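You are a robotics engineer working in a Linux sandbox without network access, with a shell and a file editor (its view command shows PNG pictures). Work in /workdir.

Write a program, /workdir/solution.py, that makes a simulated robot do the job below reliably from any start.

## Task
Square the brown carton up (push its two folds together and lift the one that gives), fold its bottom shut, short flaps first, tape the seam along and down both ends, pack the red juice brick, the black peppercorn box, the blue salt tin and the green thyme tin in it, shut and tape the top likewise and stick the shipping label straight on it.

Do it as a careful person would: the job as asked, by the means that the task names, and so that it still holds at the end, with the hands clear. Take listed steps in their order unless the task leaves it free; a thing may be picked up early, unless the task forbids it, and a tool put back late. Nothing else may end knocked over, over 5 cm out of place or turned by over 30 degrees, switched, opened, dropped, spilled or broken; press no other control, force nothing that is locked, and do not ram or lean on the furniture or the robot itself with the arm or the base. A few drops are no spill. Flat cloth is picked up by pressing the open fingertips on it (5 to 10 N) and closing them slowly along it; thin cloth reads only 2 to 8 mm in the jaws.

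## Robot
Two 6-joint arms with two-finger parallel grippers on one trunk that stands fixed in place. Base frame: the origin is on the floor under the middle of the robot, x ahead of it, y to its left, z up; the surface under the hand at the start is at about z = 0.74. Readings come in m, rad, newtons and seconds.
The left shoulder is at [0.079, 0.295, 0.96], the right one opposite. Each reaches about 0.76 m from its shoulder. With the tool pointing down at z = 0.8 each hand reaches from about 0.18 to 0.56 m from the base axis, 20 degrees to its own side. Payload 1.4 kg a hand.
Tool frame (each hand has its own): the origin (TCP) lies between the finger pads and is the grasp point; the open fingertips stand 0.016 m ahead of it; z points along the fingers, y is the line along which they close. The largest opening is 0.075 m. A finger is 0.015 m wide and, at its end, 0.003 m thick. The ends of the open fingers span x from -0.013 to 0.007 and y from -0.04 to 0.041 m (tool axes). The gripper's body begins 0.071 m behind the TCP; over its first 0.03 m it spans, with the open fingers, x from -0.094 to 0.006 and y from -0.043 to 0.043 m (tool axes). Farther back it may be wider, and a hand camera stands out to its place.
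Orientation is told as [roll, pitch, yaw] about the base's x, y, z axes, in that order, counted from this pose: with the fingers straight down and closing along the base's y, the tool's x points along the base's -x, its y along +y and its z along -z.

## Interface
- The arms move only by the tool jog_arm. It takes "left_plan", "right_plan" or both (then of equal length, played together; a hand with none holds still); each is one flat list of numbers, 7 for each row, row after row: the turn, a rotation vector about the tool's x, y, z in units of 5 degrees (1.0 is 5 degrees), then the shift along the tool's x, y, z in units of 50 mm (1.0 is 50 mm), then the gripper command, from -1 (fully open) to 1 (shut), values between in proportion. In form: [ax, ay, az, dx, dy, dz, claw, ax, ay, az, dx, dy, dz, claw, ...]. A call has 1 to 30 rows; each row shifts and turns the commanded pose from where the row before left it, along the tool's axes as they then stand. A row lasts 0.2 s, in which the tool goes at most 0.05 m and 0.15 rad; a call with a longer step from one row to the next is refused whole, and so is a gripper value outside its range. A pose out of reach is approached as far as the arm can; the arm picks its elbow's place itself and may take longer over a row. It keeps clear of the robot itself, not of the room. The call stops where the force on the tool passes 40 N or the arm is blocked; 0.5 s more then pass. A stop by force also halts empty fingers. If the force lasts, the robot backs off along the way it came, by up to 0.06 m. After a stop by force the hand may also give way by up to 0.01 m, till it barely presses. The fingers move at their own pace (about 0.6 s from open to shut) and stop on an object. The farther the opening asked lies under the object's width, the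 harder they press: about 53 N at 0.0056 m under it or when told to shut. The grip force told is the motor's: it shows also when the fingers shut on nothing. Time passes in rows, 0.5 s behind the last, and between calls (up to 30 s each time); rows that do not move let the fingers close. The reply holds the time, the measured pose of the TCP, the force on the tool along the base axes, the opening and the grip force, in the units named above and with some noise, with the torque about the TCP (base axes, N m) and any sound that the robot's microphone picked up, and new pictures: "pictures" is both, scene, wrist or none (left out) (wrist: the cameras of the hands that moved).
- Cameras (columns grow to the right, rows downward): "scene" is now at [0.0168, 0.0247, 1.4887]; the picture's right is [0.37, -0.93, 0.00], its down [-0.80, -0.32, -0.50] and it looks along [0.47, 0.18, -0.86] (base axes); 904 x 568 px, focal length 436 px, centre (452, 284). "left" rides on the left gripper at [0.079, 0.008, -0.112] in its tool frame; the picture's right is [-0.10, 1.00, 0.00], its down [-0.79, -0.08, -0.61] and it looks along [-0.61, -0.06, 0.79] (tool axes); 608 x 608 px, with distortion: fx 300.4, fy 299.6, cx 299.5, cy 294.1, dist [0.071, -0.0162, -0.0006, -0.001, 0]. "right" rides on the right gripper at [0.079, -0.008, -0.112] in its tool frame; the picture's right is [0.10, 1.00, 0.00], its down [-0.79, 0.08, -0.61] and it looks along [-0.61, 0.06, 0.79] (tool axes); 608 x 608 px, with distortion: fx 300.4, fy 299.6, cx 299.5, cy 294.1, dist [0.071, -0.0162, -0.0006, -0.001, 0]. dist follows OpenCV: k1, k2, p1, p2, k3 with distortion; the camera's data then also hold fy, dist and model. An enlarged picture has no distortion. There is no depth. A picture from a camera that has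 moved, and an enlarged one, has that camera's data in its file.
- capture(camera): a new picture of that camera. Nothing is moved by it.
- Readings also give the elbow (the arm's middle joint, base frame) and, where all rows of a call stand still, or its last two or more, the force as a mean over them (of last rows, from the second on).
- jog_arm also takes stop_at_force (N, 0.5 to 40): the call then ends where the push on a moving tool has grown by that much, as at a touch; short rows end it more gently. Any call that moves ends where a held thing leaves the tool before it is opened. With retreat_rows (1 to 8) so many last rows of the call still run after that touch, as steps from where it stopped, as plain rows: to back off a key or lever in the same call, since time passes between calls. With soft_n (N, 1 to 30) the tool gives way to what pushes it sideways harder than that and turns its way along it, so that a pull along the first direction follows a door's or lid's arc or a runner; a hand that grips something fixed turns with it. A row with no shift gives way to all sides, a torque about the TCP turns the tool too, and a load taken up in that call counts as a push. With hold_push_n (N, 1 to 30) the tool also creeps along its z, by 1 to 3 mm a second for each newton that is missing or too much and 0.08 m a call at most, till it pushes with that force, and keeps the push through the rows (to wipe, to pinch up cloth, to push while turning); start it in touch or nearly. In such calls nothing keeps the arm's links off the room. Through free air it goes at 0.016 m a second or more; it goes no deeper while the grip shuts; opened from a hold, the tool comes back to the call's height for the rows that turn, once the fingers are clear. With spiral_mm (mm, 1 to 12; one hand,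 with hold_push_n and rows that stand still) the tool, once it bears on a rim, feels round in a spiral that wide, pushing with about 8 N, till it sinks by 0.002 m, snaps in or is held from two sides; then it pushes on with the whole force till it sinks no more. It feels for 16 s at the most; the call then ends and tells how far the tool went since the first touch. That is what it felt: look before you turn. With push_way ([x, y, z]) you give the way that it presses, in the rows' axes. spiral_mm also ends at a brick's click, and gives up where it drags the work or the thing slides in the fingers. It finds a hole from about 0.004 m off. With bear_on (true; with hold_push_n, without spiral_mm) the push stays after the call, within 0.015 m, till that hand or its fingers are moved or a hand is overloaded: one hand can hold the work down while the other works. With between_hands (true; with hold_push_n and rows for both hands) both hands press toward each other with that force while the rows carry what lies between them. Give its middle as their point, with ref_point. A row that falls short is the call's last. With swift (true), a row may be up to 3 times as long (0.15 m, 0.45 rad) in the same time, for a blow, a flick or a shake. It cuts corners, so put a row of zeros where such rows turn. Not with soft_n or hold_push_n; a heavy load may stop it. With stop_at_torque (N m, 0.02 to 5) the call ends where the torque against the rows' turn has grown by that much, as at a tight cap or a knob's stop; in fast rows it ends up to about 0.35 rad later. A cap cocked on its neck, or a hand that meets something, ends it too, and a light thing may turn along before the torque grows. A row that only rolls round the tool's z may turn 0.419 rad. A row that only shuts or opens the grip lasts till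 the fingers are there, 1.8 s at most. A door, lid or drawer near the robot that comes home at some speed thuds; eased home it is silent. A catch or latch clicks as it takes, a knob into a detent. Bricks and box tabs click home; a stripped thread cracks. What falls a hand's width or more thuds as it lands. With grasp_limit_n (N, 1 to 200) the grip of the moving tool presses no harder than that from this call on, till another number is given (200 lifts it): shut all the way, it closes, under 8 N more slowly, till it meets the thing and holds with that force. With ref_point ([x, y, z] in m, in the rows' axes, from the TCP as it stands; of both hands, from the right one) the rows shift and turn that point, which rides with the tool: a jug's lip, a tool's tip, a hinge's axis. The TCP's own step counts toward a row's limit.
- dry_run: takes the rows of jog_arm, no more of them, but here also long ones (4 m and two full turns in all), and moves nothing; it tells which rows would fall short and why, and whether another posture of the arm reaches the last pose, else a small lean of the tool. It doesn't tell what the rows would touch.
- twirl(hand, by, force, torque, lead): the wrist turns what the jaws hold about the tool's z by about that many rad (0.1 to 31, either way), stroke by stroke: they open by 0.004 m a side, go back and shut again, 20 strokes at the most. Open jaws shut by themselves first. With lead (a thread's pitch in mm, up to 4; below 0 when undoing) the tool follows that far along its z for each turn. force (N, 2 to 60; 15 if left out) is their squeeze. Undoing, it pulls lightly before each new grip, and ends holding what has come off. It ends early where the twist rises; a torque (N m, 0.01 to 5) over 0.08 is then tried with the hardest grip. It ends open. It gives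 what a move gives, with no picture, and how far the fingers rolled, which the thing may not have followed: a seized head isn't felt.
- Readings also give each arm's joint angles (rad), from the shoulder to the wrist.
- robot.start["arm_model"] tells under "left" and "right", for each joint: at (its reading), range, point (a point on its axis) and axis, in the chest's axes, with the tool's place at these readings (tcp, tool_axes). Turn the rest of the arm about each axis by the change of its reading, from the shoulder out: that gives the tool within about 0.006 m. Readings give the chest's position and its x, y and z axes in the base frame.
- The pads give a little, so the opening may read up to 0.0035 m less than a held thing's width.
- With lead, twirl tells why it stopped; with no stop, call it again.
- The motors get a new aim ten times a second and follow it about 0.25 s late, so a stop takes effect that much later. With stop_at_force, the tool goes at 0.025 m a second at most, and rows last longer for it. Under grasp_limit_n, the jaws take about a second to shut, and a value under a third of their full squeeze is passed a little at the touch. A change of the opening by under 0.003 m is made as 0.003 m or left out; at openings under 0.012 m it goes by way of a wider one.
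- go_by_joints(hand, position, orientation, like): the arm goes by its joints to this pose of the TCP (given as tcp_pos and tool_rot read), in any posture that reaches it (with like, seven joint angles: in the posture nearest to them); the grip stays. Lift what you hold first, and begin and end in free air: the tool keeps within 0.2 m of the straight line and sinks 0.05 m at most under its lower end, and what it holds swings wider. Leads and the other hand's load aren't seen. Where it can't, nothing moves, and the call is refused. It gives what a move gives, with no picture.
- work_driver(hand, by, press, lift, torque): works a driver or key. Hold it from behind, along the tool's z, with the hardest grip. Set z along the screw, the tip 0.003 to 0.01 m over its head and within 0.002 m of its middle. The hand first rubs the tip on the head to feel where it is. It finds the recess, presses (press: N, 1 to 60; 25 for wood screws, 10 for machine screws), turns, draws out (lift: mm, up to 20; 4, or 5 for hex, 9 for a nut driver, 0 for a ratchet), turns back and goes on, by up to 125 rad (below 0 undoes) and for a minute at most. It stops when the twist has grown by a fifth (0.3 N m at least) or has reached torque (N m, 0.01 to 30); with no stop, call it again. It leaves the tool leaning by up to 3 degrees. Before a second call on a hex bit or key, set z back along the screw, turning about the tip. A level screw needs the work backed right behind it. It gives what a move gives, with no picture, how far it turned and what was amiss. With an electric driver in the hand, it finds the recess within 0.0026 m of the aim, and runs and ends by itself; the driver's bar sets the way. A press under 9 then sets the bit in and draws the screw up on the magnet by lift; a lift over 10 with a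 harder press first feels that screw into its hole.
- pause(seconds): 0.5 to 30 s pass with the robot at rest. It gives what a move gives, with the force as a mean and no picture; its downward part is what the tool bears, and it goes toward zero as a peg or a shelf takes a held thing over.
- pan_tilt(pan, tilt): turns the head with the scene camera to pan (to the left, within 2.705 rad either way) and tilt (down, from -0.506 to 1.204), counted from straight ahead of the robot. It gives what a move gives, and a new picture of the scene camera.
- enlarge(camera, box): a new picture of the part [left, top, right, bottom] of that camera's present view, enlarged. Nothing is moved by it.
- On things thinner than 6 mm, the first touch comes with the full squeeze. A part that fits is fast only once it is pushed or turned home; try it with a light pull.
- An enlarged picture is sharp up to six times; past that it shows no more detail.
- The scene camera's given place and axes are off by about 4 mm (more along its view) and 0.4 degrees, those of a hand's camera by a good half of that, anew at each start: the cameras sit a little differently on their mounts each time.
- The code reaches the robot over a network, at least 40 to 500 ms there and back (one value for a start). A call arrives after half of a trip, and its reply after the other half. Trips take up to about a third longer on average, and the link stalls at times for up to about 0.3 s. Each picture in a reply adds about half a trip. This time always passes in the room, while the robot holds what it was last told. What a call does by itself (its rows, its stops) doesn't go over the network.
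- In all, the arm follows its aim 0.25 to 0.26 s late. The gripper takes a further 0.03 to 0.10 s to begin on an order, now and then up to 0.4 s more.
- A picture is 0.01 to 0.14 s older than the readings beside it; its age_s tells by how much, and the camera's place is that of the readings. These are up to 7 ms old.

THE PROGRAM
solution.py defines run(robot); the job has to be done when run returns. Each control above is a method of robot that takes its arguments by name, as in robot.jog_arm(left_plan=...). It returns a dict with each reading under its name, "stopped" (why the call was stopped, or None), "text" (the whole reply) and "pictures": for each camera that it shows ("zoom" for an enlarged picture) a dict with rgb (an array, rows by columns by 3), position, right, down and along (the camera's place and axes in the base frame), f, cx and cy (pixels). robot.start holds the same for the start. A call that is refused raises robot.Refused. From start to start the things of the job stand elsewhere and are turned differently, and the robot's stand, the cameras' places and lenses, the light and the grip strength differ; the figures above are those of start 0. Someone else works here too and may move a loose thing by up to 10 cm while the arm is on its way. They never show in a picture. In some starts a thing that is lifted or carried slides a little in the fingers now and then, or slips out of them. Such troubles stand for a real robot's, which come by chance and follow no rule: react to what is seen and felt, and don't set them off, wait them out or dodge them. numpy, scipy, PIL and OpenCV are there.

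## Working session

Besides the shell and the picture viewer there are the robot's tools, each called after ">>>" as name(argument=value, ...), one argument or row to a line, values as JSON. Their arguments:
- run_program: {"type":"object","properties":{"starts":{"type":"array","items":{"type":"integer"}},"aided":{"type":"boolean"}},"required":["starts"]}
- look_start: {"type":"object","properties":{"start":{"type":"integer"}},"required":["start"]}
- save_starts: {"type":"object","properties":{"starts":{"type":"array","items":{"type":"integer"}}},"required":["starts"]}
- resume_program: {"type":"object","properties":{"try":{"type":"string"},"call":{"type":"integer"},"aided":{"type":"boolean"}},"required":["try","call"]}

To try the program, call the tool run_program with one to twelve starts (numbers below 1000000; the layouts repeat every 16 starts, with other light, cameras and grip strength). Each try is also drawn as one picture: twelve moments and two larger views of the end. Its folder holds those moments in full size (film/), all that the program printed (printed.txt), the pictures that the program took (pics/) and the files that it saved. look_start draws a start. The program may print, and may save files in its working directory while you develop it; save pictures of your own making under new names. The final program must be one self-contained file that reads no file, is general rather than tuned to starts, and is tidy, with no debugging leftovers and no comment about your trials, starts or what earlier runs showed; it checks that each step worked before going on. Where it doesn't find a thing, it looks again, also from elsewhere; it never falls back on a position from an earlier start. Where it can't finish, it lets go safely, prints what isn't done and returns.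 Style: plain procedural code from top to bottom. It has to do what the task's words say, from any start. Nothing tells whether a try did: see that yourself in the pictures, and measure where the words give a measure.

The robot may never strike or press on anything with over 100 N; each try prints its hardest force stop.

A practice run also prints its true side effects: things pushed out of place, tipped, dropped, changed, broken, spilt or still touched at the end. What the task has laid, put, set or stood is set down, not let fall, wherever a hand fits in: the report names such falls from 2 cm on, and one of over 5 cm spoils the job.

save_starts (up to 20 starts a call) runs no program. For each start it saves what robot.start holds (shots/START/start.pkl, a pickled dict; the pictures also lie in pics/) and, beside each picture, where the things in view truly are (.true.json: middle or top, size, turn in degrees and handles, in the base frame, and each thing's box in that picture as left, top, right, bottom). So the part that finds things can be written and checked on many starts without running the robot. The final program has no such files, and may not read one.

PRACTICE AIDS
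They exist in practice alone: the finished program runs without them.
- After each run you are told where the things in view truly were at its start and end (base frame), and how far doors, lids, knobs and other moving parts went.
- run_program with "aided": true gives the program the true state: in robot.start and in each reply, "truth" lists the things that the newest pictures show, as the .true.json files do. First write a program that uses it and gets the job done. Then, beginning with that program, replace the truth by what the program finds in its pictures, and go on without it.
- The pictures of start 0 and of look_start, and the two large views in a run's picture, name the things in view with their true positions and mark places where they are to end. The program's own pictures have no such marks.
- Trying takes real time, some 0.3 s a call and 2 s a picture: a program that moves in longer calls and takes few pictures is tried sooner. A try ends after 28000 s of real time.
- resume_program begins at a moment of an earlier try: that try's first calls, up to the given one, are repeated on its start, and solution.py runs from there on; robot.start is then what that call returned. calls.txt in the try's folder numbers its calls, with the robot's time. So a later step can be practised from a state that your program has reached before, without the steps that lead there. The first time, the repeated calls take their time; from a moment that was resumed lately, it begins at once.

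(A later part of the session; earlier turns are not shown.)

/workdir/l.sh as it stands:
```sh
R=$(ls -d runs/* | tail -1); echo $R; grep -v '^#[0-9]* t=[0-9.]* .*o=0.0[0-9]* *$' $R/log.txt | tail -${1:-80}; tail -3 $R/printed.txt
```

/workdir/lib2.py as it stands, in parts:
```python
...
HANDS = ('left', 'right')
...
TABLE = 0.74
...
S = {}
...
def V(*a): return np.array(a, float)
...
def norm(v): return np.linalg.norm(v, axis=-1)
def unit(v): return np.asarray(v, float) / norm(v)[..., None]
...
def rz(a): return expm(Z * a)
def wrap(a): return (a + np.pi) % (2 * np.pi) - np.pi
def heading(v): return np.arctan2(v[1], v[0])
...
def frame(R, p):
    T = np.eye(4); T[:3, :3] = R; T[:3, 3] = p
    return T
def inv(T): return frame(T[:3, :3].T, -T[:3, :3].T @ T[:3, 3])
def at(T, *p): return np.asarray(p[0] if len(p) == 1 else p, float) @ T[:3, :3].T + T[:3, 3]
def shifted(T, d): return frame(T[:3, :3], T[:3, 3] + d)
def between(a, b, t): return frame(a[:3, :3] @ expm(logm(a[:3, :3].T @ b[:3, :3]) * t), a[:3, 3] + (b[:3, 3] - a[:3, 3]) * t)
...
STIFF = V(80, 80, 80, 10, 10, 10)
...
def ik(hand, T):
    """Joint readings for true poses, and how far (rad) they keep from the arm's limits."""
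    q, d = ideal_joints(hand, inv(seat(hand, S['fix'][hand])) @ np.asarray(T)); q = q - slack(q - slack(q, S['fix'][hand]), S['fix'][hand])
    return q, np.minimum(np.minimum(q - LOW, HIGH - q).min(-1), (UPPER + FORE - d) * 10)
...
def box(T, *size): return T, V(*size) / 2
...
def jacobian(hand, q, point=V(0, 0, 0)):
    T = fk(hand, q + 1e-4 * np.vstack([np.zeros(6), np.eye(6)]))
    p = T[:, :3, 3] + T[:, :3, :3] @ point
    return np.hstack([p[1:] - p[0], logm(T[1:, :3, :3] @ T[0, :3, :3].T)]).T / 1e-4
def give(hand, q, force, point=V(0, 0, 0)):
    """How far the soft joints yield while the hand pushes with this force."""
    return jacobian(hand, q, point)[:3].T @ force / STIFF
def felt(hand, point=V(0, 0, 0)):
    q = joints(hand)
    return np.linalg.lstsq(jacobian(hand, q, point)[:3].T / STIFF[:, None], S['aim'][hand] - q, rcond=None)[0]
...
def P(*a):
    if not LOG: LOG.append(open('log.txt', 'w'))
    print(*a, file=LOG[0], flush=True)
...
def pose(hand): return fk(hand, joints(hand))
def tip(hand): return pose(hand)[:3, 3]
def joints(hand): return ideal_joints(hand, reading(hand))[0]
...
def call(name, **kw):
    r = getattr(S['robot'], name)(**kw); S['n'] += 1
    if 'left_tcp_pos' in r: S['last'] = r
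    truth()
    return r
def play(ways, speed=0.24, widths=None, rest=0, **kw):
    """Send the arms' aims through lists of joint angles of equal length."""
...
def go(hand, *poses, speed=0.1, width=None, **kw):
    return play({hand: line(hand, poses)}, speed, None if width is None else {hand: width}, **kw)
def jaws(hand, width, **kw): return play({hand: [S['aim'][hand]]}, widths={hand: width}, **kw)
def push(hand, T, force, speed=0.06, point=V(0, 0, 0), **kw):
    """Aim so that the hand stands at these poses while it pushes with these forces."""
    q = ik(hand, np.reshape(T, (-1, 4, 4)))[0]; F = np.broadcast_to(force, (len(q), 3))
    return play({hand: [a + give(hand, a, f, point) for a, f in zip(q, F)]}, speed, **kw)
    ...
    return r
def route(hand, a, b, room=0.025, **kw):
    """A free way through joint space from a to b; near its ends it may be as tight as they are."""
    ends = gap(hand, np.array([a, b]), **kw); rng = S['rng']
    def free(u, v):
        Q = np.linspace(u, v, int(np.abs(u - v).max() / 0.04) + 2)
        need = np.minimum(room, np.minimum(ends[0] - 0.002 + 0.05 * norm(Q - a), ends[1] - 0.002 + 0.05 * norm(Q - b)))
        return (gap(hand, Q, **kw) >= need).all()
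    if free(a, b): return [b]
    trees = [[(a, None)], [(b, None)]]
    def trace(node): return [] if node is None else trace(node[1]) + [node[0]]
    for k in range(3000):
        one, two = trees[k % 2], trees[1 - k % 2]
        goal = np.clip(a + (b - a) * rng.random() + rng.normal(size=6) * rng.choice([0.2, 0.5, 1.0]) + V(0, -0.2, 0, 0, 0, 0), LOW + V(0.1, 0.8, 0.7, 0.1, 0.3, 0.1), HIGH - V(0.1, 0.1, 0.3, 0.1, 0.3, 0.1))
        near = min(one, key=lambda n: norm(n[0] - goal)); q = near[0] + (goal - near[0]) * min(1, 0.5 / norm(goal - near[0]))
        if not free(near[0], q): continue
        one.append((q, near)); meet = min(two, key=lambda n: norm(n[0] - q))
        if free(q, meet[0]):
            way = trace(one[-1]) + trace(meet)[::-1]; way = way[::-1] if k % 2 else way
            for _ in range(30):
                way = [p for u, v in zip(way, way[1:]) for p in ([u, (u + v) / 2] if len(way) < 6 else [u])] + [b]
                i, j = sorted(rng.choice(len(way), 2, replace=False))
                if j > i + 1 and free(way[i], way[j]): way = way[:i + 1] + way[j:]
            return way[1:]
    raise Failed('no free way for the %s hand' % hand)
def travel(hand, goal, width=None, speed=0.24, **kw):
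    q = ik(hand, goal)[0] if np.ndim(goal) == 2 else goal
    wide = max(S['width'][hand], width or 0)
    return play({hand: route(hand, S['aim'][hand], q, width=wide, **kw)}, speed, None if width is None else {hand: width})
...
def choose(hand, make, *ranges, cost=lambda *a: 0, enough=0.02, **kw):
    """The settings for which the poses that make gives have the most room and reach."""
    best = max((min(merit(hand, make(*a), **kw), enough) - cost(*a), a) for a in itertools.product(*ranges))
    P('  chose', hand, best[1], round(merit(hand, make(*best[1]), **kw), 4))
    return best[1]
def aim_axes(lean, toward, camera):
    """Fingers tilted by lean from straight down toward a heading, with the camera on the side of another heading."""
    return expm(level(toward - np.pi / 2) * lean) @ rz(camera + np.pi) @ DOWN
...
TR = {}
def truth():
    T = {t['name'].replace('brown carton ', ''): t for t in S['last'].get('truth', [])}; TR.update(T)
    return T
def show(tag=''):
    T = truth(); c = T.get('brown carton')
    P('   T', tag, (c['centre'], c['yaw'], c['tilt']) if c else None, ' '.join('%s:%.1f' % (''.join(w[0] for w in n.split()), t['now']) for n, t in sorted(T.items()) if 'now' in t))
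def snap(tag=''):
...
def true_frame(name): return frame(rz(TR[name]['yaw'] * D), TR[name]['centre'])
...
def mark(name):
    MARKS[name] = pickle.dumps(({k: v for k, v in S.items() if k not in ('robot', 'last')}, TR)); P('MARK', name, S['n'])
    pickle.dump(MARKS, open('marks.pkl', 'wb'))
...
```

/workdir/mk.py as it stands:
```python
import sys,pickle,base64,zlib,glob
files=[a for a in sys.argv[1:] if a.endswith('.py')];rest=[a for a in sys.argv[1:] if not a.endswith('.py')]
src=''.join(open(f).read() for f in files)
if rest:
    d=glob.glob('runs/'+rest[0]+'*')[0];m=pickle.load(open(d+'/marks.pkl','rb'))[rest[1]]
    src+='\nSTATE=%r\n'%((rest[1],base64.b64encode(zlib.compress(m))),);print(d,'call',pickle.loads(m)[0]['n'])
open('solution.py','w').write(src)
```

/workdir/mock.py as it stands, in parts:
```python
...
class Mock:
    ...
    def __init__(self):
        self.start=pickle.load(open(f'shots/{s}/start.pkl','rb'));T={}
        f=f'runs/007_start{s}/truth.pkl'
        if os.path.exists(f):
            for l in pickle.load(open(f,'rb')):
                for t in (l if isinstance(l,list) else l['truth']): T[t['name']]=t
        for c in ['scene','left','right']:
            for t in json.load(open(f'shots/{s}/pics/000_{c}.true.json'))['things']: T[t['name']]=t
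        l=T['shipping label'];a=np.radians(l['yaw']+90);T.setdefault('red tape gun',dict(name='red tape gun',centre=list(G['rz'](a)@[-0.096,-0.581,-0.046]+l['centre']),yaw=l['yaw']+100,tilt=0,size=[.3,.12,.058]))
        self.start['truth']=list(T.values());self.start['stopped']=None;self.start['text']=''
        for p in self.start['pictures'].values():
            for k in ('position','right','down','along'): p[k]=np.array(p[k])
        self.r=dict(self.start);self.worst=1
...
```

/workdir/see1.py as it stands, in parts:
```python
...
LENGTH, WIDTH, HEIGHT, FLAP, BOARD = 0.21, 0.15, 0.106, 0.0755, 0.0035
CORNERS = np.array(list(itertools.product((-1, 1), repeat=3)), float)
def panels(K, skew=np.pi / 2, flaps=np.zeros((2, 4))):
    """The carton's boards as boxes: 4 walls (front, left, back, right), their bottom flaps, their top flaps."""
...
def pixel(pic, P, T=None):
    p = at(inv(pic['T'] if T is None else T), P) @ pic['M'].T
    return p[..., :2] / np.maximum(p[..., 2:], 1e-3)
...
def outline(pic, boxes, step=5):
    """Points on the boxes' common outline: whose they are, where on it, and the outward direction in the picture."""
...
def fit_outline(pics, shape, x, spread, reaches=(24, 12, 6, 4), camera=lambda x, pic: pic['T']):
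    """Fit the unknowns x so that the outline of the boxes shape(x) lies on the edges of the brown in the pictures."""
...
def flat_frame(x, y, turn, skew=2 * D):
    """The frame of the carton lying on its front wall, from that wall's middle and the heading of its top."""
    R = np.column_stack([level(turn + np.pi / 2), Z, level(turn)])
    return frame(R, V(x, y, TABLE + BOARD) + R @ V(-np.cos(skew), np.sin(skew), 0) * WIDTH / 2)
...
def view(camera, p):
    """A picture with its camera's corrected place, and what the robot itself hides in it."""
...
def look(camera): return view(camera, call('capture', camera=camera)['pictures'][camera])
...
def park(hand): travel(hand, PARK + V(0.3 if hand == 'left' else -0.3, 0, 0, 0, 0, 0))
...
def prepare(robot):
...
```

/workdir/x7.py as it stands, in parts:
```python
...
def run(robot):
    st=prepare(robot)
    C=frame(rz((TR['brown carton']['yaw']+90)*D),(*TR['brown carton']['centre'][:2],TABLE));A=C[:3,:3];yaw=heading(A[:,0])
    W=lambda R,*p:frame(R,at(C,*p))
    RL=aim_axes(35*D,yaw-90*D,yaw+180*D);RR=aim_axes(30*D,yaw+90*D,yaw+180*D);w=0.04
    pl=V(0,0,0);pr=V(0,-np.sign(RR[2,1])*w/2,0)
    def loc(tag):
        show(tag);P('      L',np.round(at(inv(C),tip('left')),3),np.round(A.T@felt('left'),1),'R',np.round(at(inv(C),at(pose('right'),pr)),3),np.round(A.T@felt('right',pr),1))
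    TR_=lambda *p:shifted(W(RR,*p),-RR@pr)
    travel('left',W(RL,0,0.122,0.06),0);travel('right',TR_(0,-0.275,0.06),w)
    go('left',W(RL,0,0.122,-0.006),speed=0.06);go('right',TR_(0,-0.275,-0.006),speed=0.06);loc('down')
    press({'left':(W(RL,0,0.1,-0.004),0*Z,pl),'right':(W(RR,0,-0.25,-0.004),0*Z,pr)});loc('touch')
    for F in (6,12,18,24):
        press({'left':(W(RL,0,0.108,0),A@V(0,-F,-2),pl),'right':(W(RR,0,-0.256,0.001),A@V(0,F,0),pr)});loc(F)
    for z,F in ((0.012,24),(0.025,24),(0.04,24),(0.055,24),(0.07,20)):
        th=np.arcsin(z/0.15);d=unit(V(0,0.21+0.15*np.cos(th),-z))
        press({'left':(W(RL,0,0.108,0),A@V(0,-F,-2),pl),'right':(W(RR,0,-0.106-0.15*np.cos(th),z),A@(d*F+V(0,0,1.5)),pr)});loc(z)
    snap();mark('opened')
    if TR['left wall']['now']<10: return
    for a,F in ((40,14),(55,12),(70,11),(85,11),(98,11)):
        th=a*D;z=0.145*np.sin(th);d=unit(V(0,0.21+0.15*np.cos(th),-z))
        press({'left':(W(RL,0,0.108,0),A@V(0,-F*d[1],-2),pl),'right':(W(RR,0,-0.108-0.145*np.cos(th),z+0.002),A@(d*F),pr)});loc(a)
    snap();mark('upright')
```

```bash
cd /workdir; sh l.sh 60 | cut -c1-220
```

```text
runs/022_start6
   T down ([0.505, 0.1, 0.742], -90.0, 0) bbf:0.0 btf:0.0 bw:178.0 ftf:0.0 lbf:0.0 ltf:0.0 lw:2.0 rbf:-0.0
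      L [0.004 0.124 0.027] [ 1.1 -5.  -8.6] R [ 0.005 -0.272  0.013] [ 0.3  1.8 -5.5]
   T touch ([0.505, 0.102, 0.742], -90.0, 0) bbf:0.0 btf:0.0 bw:178.0 ftf:0.0 lbf:0.0 ltf:0.0 lw:2.0 rbf:-0.0
      L [0.006 0.119 0.029] [  1.8  -7.6 -11.2] R [ 0.004 -0.251  0.006] [-0.3  1.1 -2.8]
   T 6 ([0.505, 0.122, 0.742], -91.0, 0) bbf:0.0 btf:0.0 bw:178.0 fbf:0.0 ftf:0.0 lbf:0.0 ltf:0.0 lw:2.0 rbf:-0.0
      L [0.008 0.104 0.03 ] [ 0.5 -8.6 -9.3] R [-0.001 -0.231  0.012] [-0.2  1.5 -0.6]
   T 12 ([0.505, 0.13, 0.742], -91.0, 0) bbf:0.0 btf:0.0 bw:178.0 fbf:0.0 ftf:0.0 lbf:0.0 ltf:0.0 lw:2.0 rbf:-0.0
      L [-0.01   0.057  0.016] [-0.3 -1.3 -0.6] R [-0.006 -0.198  0.023] [ 0.1  1.2 -0.4]
   T 18 ([0.505, 0.13, 0.742], -91.0, 0) bbf:0.0 btf:0.0 bw:178.0 fbf:0.0 ftf:0.0 lbf:0.0 ltf:0.0 lw:2.0 rbf:-0.0
      L [-0.016  0.031  0.026] [-0.4 -1.2 -0.2] R [-0.009 -0.169  0.036] [-0.4  0.9 -0.1]
   T 24 ([0.505, 0.13, 0.742], -91.0, 0) bbf:0.0 btf:0.0 bw:178.0 fbf:0.0 ftf:0.0 lbf:0.0 ltf:0.0 lw:2.0 rbf:-0.0
      L [-0.024  0.006  0.039] [ 0.1 -1.6 -0.3] R [-0.019 -0.142  0.049] [-0.3  0.6  0.1]
   T 0.012 ([0.505, 0.13, 0.742], -91.0, 0) bbf:0.0 btf:0.0 bw:178.0 fbf:0.0 ftf:0.0 lbf:0.0 ltf:0.0 lw:2.0 rbf:-0.0
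      L [-0.024  0.006  0.039] [ 0.  -1.4 -0.2] R [-0.024 -0.142  0.052] [ 0.4 -0.9  2. ]
   T 0.025 ([0.505, 0.13, 0.742], -91.0, 0) bbf:0.0 btf:0.0 bw:178.0 fbf:0.0 ftf:0.0 lbf:0.0 ltf:0.0 lw:2.0 rbf:-0.0
      L [-0.024  0.005  0.039] [-0.  -1.4 -0.2] R [-0.024 -0.141  0.063] [ 0.7 -0.6  1.3]
   T 0.04 ([0.505, 0.13, 0.742], -91.0, 0) bbf:0.0 btf:0.0 bw:178.0 fbf:0.0 ftf:0.0 lbf:0.0 ltf:0.0 lw:2.0 rbf:-0.0
      L [-0.024  0.005  0.039] [ 0.  -1.4 -0.2] R [-0.024 -0.139  0.073] [-0.2 -1.9  1.5]
   T 0.055 ([0.505, 0.13, 0.742], -91.0, 0) bbf:0.0 btf:0.0 bw:178.0 fbf:0.0 ftf:0.0 lbf:0.0 ltf:0.0 lw:2.0 rbf:-0.0
      L [-0.024  0.005  0.039] [-0.  -1.4 -0.2] R [-0.025 -0.135  0.084] [ 0.5 -1.4  1.2]
   T 0.07 ([0.505, 0.13, 0.742], -91.0, 0) bbf:0.0 btf:0.0 bw:178.0 fbf:0.0 ftf:0.0 lbf:0.0 ltf:0.0 lw:2.0 rbf:-0.0
      L [-0.02   0.014  0.032] [-0.2  1.   0.1] R [-0.021 -0.146  0.087] [ 0.8 -1.6  1.7]
   T  ([0.505, 0.13, 0.742], -91.0, 0) bbf:0.0 btf:0.0 bw:178.0 fbf:0.0 ftf:0.0 lbf:0.0 ltf:0.0 lw:2.0 rbf:-0.0
MARK opened 76
```

```bash
cd /workdir; python - <<'E'
s=open('x7.py').read()
s=s.replace("    RL=aim_axes(35*D,yaw-90*D,yaw+180*D);RR=aim_axes(30*D,yaw+90*D,yaw+180*D);w=0.04\n","""    w=0.04;S['things']['label']=[box(true_frame('shipping label'),0.076,0.114,0.004)];C=shifted(C,-0.025*A[:,0])
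    mk=lambda l,t,c:[W(aim_axes(l*D,yaw+t*D,yaw+c*D),0,0.122,z) for z in (0.05,0.002)]
    RL=mk(*choose('left',mk,(35,40),(-90,-75,-60),(0,15,-15,180,165,195),width=0,touch=['table'],skip=['arm'],cost=lambda l,t,c:abs(t+90)*1e-4))[0][:3,:3]
    mk=lambda l,t,c:[W(aim_axes(l*D,yaw+t*D,yaw+c*D),0,y,z) for y,z in ((-0.26,0.012),(-0.1,0.15),(0.015,0.09))]
    RR=mk(*choose('right',mk,(25,30),(90,),(0,180),width=w,touch=['table'],skip=['arm']))[0][:3,:3]
""")
open('x7.py','w').write(s)
E
python mk.py lib2.py see1.py x7.py 019 calibrated; python mock.py 6; grep chose log.txt
```

```text
runs/019_start6 call 61
  chose left (40, -75, 180) 0.0237
  chose right (30, 90, 180) -1.1005
```

>>> resume_program(
  try="runs/019_start6",
  call=61,
  aided=true,
)

```text
start 6: the program ran to its end; ended at 117 s after 15 calls; force stops 0; side effects: kit carton is still touched; kit carton left is still touched; kit carton right is still touched; kit carton back is still touched; picture: runs/023_start6/film.png
truly, at the start (base frame, m): brown carton middle [0.505, 0.1, 0.742], turned -90.0 degrees; red juice brick middle [0.398, 0.269, 0.758], turned 2.0 degrees; brown carton inside top [0.458, 0.1, 0.818], turned -90.0 degrees; black peppercorn box middle [0.41, 0.37, 0.755], turned 0.0 degrees; blue salt tin middle [0.594, 0.443, 0.76], turned -133.0 degrees; green thyme tin middle [0.488, 0.39, 0.759], turned -179.0 degrees; shipping label middle [0.65, 0.3, 0.815], turned -90.0 degrees; brown carton back bottom flap middle [0.414, -0.05, 0.751], turned to 0.0 degrees (shut 90.0, open 0.0); brown carton front bottom flap middle [0.414, 0.1, 0.742], turned to 0.0 degrees (shut 90.0, open 0.0); brown carton left bottom flap middle [0.418, 0.13, 0.748],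 turned to 0.0 degrees (shut 90.0, open 0.0); brown carton right bottom flap middle [0.418, -0.08, 0.744], turned to -0.0 degrees (shut 90.0, open 0.0); brown carton back wall middle [0.505, -0.05, 0.751], turned to 178.0 degrees (shut 90.0, open 0.0); brown carton left wall middle [0.505, 0.13, 0.748], turned to 2.0 degrees (shut 90.0, open 0.0); brown carton back top flap middle [0.596, -0.05, 0.751], turned to 0.0 degrees (shut 90.0, open 0.0); brown carton left top flap middle [0.592, 0.13, 0.748], turned to 0.0 degrees (shut 90.0, open 0.0); brown carton front top flap middle [0.596, 0.1, 0.742], turned to 0.0 degrees (shut 90.0, open 0.0)
truly, at the end (base frame, m): brown carton middle [0.496, 0.085, 0.782], turned -88.0 degrees; red juice brick middle [0.398, 0.269, 0.758], turned 2.0 degrees; brown carton inside top [0.449, 0.113, 0.854], turned -88.0 degrees; black peppercorn box middle [0.41, 0.37, 0.755], turned 0.0 degrees; blue salt tin middle [0.594, 0.443, 0.76], turned -133.0 degrees; green thyme tin middle [0.488, 0.39, 0.759], turned -179.0 degrees; shipping label middle [0.65, 0.3, 0.815], turned -90.0 degrees; brown carton right wall middle [0.501, -0.081, 0.85], turned to 2.0 degrees (shut 90.0, open 0.0); brown carton back wall middle [0.5, -0.05, 0.845], turned to 178.0 degrees (shut 90.0, open 0.0); brown carton right bottom flap middle [0.414, -0.083, 0.852], turned to -0.0 degrees (shut 90.0, open 0.0); brown carton back bottom flap middle [0.409, -0.053, 0.847], turned to 0.0 degrees (shut 90.0, open 0.0); brown carton left wall middle [0.495, 0.116, 0.777], turned to 2.0 degrees (shut 90.0, open 0.0); brown carton left bottom flap middle [0.407, 0.114, 0.778], turned to 0.0 degrees (shut 90.0, open 0.0); brown carton back top flap middle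 [0.591, -0.048, 0.844], turned to 0.0 degrees (shut 90.0, open 0.0); brown carton front bottom flap middle [0.404, 0.083, 0.783], turned to -0.0 degrees (shut 90.0, open 0.0); brown carton left top flap middle [0.582, 0.118, 0.775], turned to 0.0 degrees (shut 90.0, open 0.0)
truly, parts that move: brown carton back bottom flap turns from 90 (shut) to 0 (open) degrees: 0 at the start, 0 to 0 on the way, 0 at the end; brown carton front bottom flap turns from 90 (shut) to 0 (open) degrees: 0 at the start, 0 to 0 on the way, -0 at the end; brown carton left bottom flap turns from 90 (shut) to 0 (open) degrees: 0 at the start, 0 to 0 on the way, 0 at the end; brown carton right bottom flap turns from 90 (shut) to 0 (open) degrees: -0 at the start, -0 to -0 on the way, -0 at the end; brown carton back wall turns from 90 (shut) to 0 (open) degrees: 178 at the start, 178 to 178 on the way, 178 at the end; brown carton left wall turns from 90 (shut) to 0 (open) degrees: 2 at the start, 2 to 2 on the way, 2 at the end; brown carton back top flap turns from 90 (shut) to 0 (open) degrees: 0 at the start, 0 to 0 on the way, 0 at the end; brown carton left top flap turns from 90 (shut) to 0 (open) degrees: 0 at the start, 0 to 0 on the way, 0 at the end
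```

```bash
cd /workdir; sh l.sh 60 | sed -E 's/ (b|f|l|r)(b|t)f:-?0\.[0-9]//g' | cut -c1-220
```

```text
runs/023_start6
  chose left (40, -75, 180) 0.0237
  chose right (30, 90, 180) -1.1005
   T down ([0.505, 0.1, 0.742], -90.0, 0) bw:178.0 lw:2.0
      L [0.003 0.125 0.   ] [ 0.7 -2.3 -2.2] R [ 0.005 -0.274  0.01 ] [ 0.2  2.4 -5.4]
   T touch ([0.507, 0.101, 0.742], -91.0, 0) bw:178.0 lw:2.0
      L [0.005 0.107 0.001] [ 0.9 -2.9 -2.4] R [ 0.004 -0.251  0.003] [-0.3  1.  -2.2]
   T 6 ([0.506, 0.1, 0.742], -91.0, 0) bw:178.0 lw:2.0
      L [0.003 0.104 0.001] [-0.5 -5.4 -1. ] R [ 0.003 -0.249  0.003] [-0.5  4.8  0.3]
   T 12 ([0.503, 0.1, 0.742], -90.0, 0) bw:178.0 lw:2.0
      L [0.002 0.102 0.002] [ -0.5 -11.1  -1. ] R [ 0.001 -0.247  0.004] [-0.5 10.5  0.4]
   T 18 ([0.5, 0.1, 0.742], -89.0, 0) bw:178.0 lw:2.0
      L [-0.003  0.1    0.001] [ -0.1 -16.9  -1.2] R [ 0.002 -0.244  0.004] [-0.7 16.1  0.6]
   T 24 ([0.5, 0.1, 0.742], -89.0, 0) bw:178.0 lw:2.0
      L [-0.004  0.099  0.002] [ -0.  -22.8  -1.3] R [ 0.002 -0.242  0.005] [-0.9 21.8  0.7]
   T 0.012 ([0.499, 0.1, 0.742], -89.0, 0) bw:178.0 lw:2.0
      L [-0.004  0.099  0.002] [ -0.  -22.8  -1.3] R [ 0.001 -0.242  0.007] [-1.2 20.2  4.4]
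   T 0.025 ([0.5, 0.1, 0.748], -89.0, 3) bw:178.0 lw:2.0
      L [-0.004  0.099  0.002] [ -0.1 -22.8  -1.2] R [ 0.002 -0.242  0.025] [-0.9 21.2  1.5]
   T 0.04 ([0.499, 0.1, 0.75], -89.0, 5) bw:178.0 lw:2.0
      L [-0.004  0.098  0.002] [ -0.1 -22.8  -1.2] R [ 0.002 -0.241  0.033] [-0.7 20.6  2.1]
   T 0.055 ([0.5, 0.1, 0.754], -89.0, 7) bw:178.0 lw:2.0
      L [-0.004  0.098  0.002] [ -0.1 -22.8  -1.2] R [ 0.003 -0.239  0.048] [-0.7 20.8  0.7]
   T 0.07 ([0.5, 0.098, 0.771], -89.0, 16) bw:178.0 lw:2.0
      L [-0.006  0.095  0.002] [ -0.2 -17.5  -0.7] R [-0.    -0.214  0.074] [-0.6 14.  -1.1]
   T  ([0.5, 0.098, 0.771], -89.0, 16) bw:178.0 lw:2.0
MARK opened 76
```

```bash
cd /workdir
python - <<'E'
s=open('lib2.py').read()
i=s.index('def push(');j=s.index('def route(')
s=s[:i]+'''def bear(hand, T, force=0 * Z, point=0 * Z):
    """The aims with which the hand stands at these poses while it pushes with these forces."""
    q = ik(hand, np.reshape(T, (-1, 4, 4)))[0]
    return [a + give(hand, a, f, point) for a, f in zip(q, np.broadcast_to(force, (len(q), 3)))]
def push(hand, T, force, speed=0.06, point=0 * Z, **kw): return play({hand: bear(hand, T, force, point)}, speed, **kw)
def servo(hand, T, times=2, speed=0.06, limit=15):
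    """Go to a pose, making up for what the joints lag, with no more than this force."""
    goal = ik(hand, T)[0]; off = S['aim'][hand] - joints(hand)
    for i in range(times):
        if i: off = S['aim'][hand] - goal + 0.9 * (goal - joints(hand))
        force = norm(np.linalg.lstsq(jacobian(hand, goal)[:3].T / STIFF[:, None], off, rcond=None)[0])
        play({hand: [goal + off * min(1, limit / (force + 1e-9))]}, speed)
'''+s[j:]
s=s.replace('''def show(tag=''):
    T = truth(); c = T.get('brown carton')
    P('   T', tag, (c['centre'], c['yaw'], c['tilt']) if c else None, ' '.join('%s:%.1f' % (''.join(w[0] for w in n.split()), t['now']) for n, t in sorted(T.items()) if 'now' in t))''','''def show(tag=''):
    T = truth(); c = T.get('brown carton')
    P('   T', tag, (c['centre'], c['yaw'], c['tilt']) if c else None, ' '.join('%s:%.0f' % (''.join(w[0] for w in n.split()), t['now']) for n, t in sorted(T.items()) if abs(t.get('now', 0)) > 2 and n not in ('back wall',)))''')
open('lib2.py','w').write(s)
E
cat > job1.py <<'E'
# ---- the carton
def carton_boxes(): return panels(S['K'], S['skew'], S['flaps'])
def set_carton(K, skew, flaps):
    S.update(K=K, skew=skew, flaps=np.array(flaps, float)); S['things']['carton'] = carton_boxes()
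def resting(K, skew, flaps):
    """The carton's frame, moved up or down till its lowest corner is on the table."""
    return shifted(K, (TABLE - min(at(T, CORNERS * half)[:, 2].min() for T, half in panels(K, skew, flaps))) * Z)
def sheet():
    """The frame of the lying carton's front wall: x toward the top flaps, y toward the left fold."""
    K = S['K']; p = at(K, V(np.cos(S['skew']), -np.sin(S['skew']), 0) * WIDTH / 2)
    return frame(rz(heading(K[:3, 2])), V(p[0], p[1], TABLE))
def scene(point, half=None):
    """A picture from the head, turned to the point; with half, enlarged to that many metres round it."""
    pic = look('scene')
    if half is None: return pic
    u = pixel(pic, point); r = half * pic['M'][0, 0] / norm(point - pic['T'][:3, 3]); h, w = pic['hidden'].shape; r = V(r * w / h, r)
    u = np.clip(u, r, V(w, h) - r)
    return view('scene', call('enlarge', camera='scene', box=[int(a) for a in np.r_[u - r, u + r]])['pictures']['zoom'])
def measure(skew=3 * D, flaps=8 * D, place=0.02, turn=10 * D):
    """Look at the carton where it rests, and fit its place, skew and flaps, each within about that much of what is expected."""
    K, was = S['K'], S['flaps']; pics = [scene(K[:3, 3], 0.2)]
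    lying = abs(K[2, 1]) > 0.7
    def state(x):
        a, f = S['skew'] + x[3], was + x[4:].reshape(2, 4); T = frame(rz(x[2]) @ K[:3, :3], K[:3, 3] + V(x[0], x[1], 0))
        if lying: T[2, 3] = TABLE + BOARD + np.sin(a) * WIDTH / 2
        return T, a, f
    spread = np.r_[place, place, turn, skew, np.broadcast_to(flaps, (2, 4)).ravel()]
    fits = [fit_outline(pics, lambda x: panels(*state(x)), V(0, 0, 0, s * skew, *[0] * 8), spread, (48, 32, 16, 8, 5)) for s in (0, -1, 1)]
    x, share = max(fits, key=lambda f: f[1])[:2]
    set_carton(*state(x))
    report('measured %.2f' % share, pics[0])  # dev
    return share
def slide_flat(goal):
    """Drag the flat carton under the open fingertips till its front wall has this frame."""
    C = sheet(); turn = wrap(heading(goal[:3, 0]) - heading(C[:3, 0]))
    def grip(hand_turn, y, z): return frame(aim_axes(0, 0, hand_turn * D), V(0, y, z))
    mk = lambda c, y: [T @ grip(c, y, z) for T, z in ((C, 0.05), (C, 0.01), (between(C, goal, 0.5), 0.01), (goal, 0.01), (goal, 0.05))]
    up, down, *way, off = mk(*choose('right', mk, range(0, 360, 30), (-0.075, -0.11, -0.14), width=0.07, touch=['table', 'carton'], cost=lambda c, y: -y * 0.01))
    travel('right', up, 0.07); go('right', shifted(down, -0.008 * Z)); push('right', down, -7 * Z)
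    push('right', [between(down, way[-1], t) for t in np.linspace(0, 1, 9)[1:]], -7 * Z + 3 * unit(way[-1][:3, 3] - down[:3, 3] + 1e-6))
    push('right', way[-1], -3 * Z); go('right', off)
    set_carton(goal @ inv(C) @ S['K'], S['skew'], S['flaps'])
def wall_point(C, angle, x=0.0, r=0.13):
    """A point on the outside of the lying carton's right wall when that stands at this angle."""
    return at(C, x, -LENGTH / 2 - r * np.cos(angle) - BOARD * np.sin(angle), BOARD + r * np.sin(angle) - BOARD * np.cos(angle))
def wall_force(C, angle): return C[:3, :3] @ V(0, np.sin(angle), np.cos(angle))
def open_carton():
    """Raise the back flap, pin the front flap under it, and lift the right fold toward the left one."""
    C = sheet(); yaw = heading(C[:3, 0]); spot = lambda R, *p: frame(R, at(C, *p))
    mk = lambda l, t: [spot(aim_axes(l * D, yaw + t * D, yaw + (t + 90) * D), *p) for p in ((-0.155, -0.13, 0.04), (-0.155, -0.13, 0), (-0.1, -0.13, 0.06), (-0.06, -0.07, 0.004))]
    RL = mk(*choose('left', mk, (48, 44), (0, -10, -20), width=0, touch=['table'], skip=['arm', 'carton'], cost=lambda l, t: -(l + t / 2) * 1e-4))[0][:3, :3]
    mk = lambda l, t, c: [spot(aim_axes(l * D, yaw + t * D, yaw + c * D), -0.02, -0.09, z) for z in (0.06, 0.0125)]
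    up, down = mk(*choose('right', mk, (0, 15, 30), range(-90, 91, 30), range(0, 360, 30), width=0, touch=['table', 'carton'], other=ik('left', spot(RL, -0.1, -0.1, 0.005))[0], cost=lambda l, t, c: l * 1e-4, enough=0.03))
    travel('right', up, 0); go('right', shifted(down, -0.008 * Z)); push('right', down, -14 * Z)
    travel('left', spot(RL, -0.155, -0.13, 0.04), 0)
    go('left', spot(RL, -0.155, -0.13, -0.004), spot(RL, -0.115, -0.13, -0.004), speed=0.06)
    push('left', frame(RL, tip('left')), 5 * C[:3, 0]); e = at(inv(C), tip('left'))
    loc(C, 'edge')  # dev
    for a in np.arange(10, 51, 10) * D:
        servo('left', spot(RL, e[0] + FLAP * (1 - np.cos(a)) + 0.005, -0.13, e[2] + FLAP * np.sin(a) + 0.003))
        loc(C, 'flap')  # dev
    e = at(inv(C), tip('left'))
    for s in (0.5, 1): servo('left', spot(RL, *(e + (V(-0.062, -0.07, 0.003) - e) * s)))
    push('left', frame(RL, tip('left')), -12 * Z); go('right', shifted(pose('right'), 0.05 * Z))
    loc(C, 'pinned')  # dev
    pin = frame(RL, tip('left')); low = -np.sign(RL[2, 1]) * Y
    def wedge(w): push('left', shifted(pin, -RL @ low * w / 2), -15 * Z, point=low * w / 2, widths={'left': w})
    for w in (0.02, 0.04, 0.06): wedge(w)
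    loc(C, 'wedged')  # dev
    way = [at(C, -0.035, -0.275, 0.06), at(C, -0.035, -0.265, 0.022), at(C, -0.035, -0.24, 0.018)]
    mk = lambda l, t, c: [frame(aim_axes(l * D, yaw + t * D, yaw + c * D), p) for p in way + [wall_point(C, a * D, -0.035) for a in (30, 60, 85)]]
    up, *under = mk(*choose('right', mk, (35, 45), range(60, 121, 15), range(0, 360, 30), width=0, touch=['table'], skip=['carton'], cost=lambda l, t, c: -l * np.sin(t * D) * 1e-4, enough=0.03))
    travel('right', up); go('right', *under[:2], speed=0.06)
    for a in (15, 20, 25, 30, 45, 60, 72, 85):
        servo('right', frame(up[:3, :3], wall_point(C, a * D, -0.035)), limit=14)
        if a == 45: wedge(0)
        loc(C, a)  # dev
    go('right', *[frame(up[:3, :3], wall_point(C, a * D, -0.035, r)) for a, r in ((60, 0.13), (40, 0.13), (32, 0.18))])
    push('left', frame(RL, tip('left')), 0 * Z); go('left', shifted(pose('left'), 0.01 * Z - 0.1 * RL[:, 2] * V(1, 1, 0.6)))
    flaps = np.zeros((2, 4)); flaps[0, 2] = -30 * D
    set_carton(flat_frame(*at(C, 0.02, 0.02, 0)[:2], yaw, 48 * D), 48 * D, flaps)
def bend_walls(angle, shift):
    """Pin the front flap, drag the carton by shift, and push its right wall over to this angle."""
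    C = sheet(); yaw = heading(C[:3, 0]); G = shifted(C, shift); K = S['K']; skew = S['skew']
    mk = lambda l, t, c: [frame(aim_axes(l * D, yaw + t * D, yaw + (t + c) * D), at(T, *p)) for T, p in ((C, (-0.15, 0.01, 0.04)), (C, (-0.1, 0.01, 0.004)), (G, (-0.1, 0.01, 0.004)))]
    up, down, there = mk(*choose('left', mk, (40, 48), (-15, 0, -30), (90, -90), width=0, touch=['table', 'carton'], skip=['arm']))
    travel('left', up, 0); go('left', shifted(down, -0.008 * Z)); push('left', down, -8 * Z)
    if norm(shift): push('left', [between(down, there, t) for t in (0.25, 0.5, 0.75, 1)], -8 * Z + 3 * unit(shift))
    push('left', there, -15 * Z); set_carton(shifted(K, shift), skew, S['flaps'])
    loc(G, 'dragged')  # dev
    angles = np.linspace(skew, angle, int((angle - skew) / (14 * D)) + 2)[1:]
    mk = lambda l, t, c: [frame(aim_axes(l * D, yaw + t * D, yaw + c * D), wall_point(G, a, -0.02)) for a in [skew - 18 * D, *angles[::2], angle]]
    up = mk(*choose('right', mk, (50, 40), range(60, 121, 15), range(0, 360, 30), width=0, touch=['table'], skip=['carton'], cost=lambda l, t, c: -l * np.sin(t * D) * 1e-4, enough=0.03))[0]
    travel('right', up, 0)
    for a in angles:
        servo('right', frame(up[:3, :3], wall_point(G, a, -0.02)), limit=16)
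        loc(G, round(a / D))  # dev
    rest = 0.7 * (angle - 15 * D)
    go('right', *[frame(up[:3, :3], wall_point(G, a, -0.02)) for a in np.linspace(angle, rest - 20 * D, 5)[1:]])
    push('left', there, 0 * Z); go('left', shifted(up_from(there), 0 * Z))
    set_carton(flat_frame(*G[:2, 3], yaw, rest), rest, S['flaps'])
def up_from(T): return shifted(T, 0.015 * Z - 0.07 * T[:3, 2] * V(1, 1, 0.6))
E
cat > dev.py <<'E'
def loc(C,tag):
    show(tag);P('      ',*['%s %s %s'%(h[0],np.round(at(inv(C),tip(h)),3),np.round(C[:3,:3].T@felt(h),1)) for h in HANDS])
def report(tag,pic=None):
    T,h=S['things']['carton'][0]
    P('  ==',tag,'front wall',np.round(T[:3,3],3),'K',np.round(S['K'][:3,3],3),'long axis %.1f skew %.1f'%(heading(S['K'][:3,0])/D,S['skew']/D),np.round(S['flaps']/D).astype(int).tolist());show()
    if pic is not None:
        im=np.ascontiguousarray(pic['rgb'].astype(np.uint8)[:,:,::-1]);im[pic['hidden']>0,0]=140
        for u in outline(pic,carton_boxes())[3]: cv2.circle(im,tuple(int(a) for a in u),1,(255,255,0),-1)
        cv2.imwrite('fit_%03d.png'%S['n'],im)
E
cat > x8.py <<'E'
def run(robot):
    st=prepare(robot)
    if st=='calibrated':
        c=TR['brown carton'];set_carton(flat_frame(*c['centre'][:2],(c['yaw']+90)*D),2*D,np.zeros((2,4)))
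        S['things']['label']=[box(true_frame('shipping label'),0.076,0.114,0.004)]
        measure(0.1*D,0.1*D)
        slide_flat(frame(rz(-5*D),V(0.47,0.08,TABLE)));park('right');measure(0.1*D,0.1*D)
        open_carton();park('left');park('right');measure(15*D,10*D);mark('opened');st='opened'
    if st=='opened':
        bend_walls(135*D,V(0.46,-0.0,TABLE)-sheet()[:3,3]);park('left');park('right');measure(8*D)
        if S['skew']<86*D: bend_walls(135*D+(90*D-S['skew'])/0.7,0*Z);park('left');park('right');measure(5*D)
        mark('squared')
E
cat > b.sh <<'E'
# b.sh xfile [run mark]
python mk.py lib2.py see1.py gun0.py job1.py dev.py "$@"
E
sh b.sh x8.py; python mock.py 6;  grep -E 'chose|UNREACH' log.txt; sh b.sh x8.py 019 calibrated
```

```text
  chose right (120, -0.14) 0.0118
  chose left (44, 0) -0.0155
  chose right (0, 90, 150) 0.0305
  chose right (45, 90, 210) 0.0354
  chose left (48, 0, 90) 0.015
  chose right (50, 90, 270) 0.0338
  chose left (40, 0, 90) 0.0089
  chose right (50, 90, 270) 0.0676
runs/019_start6 call 61
```

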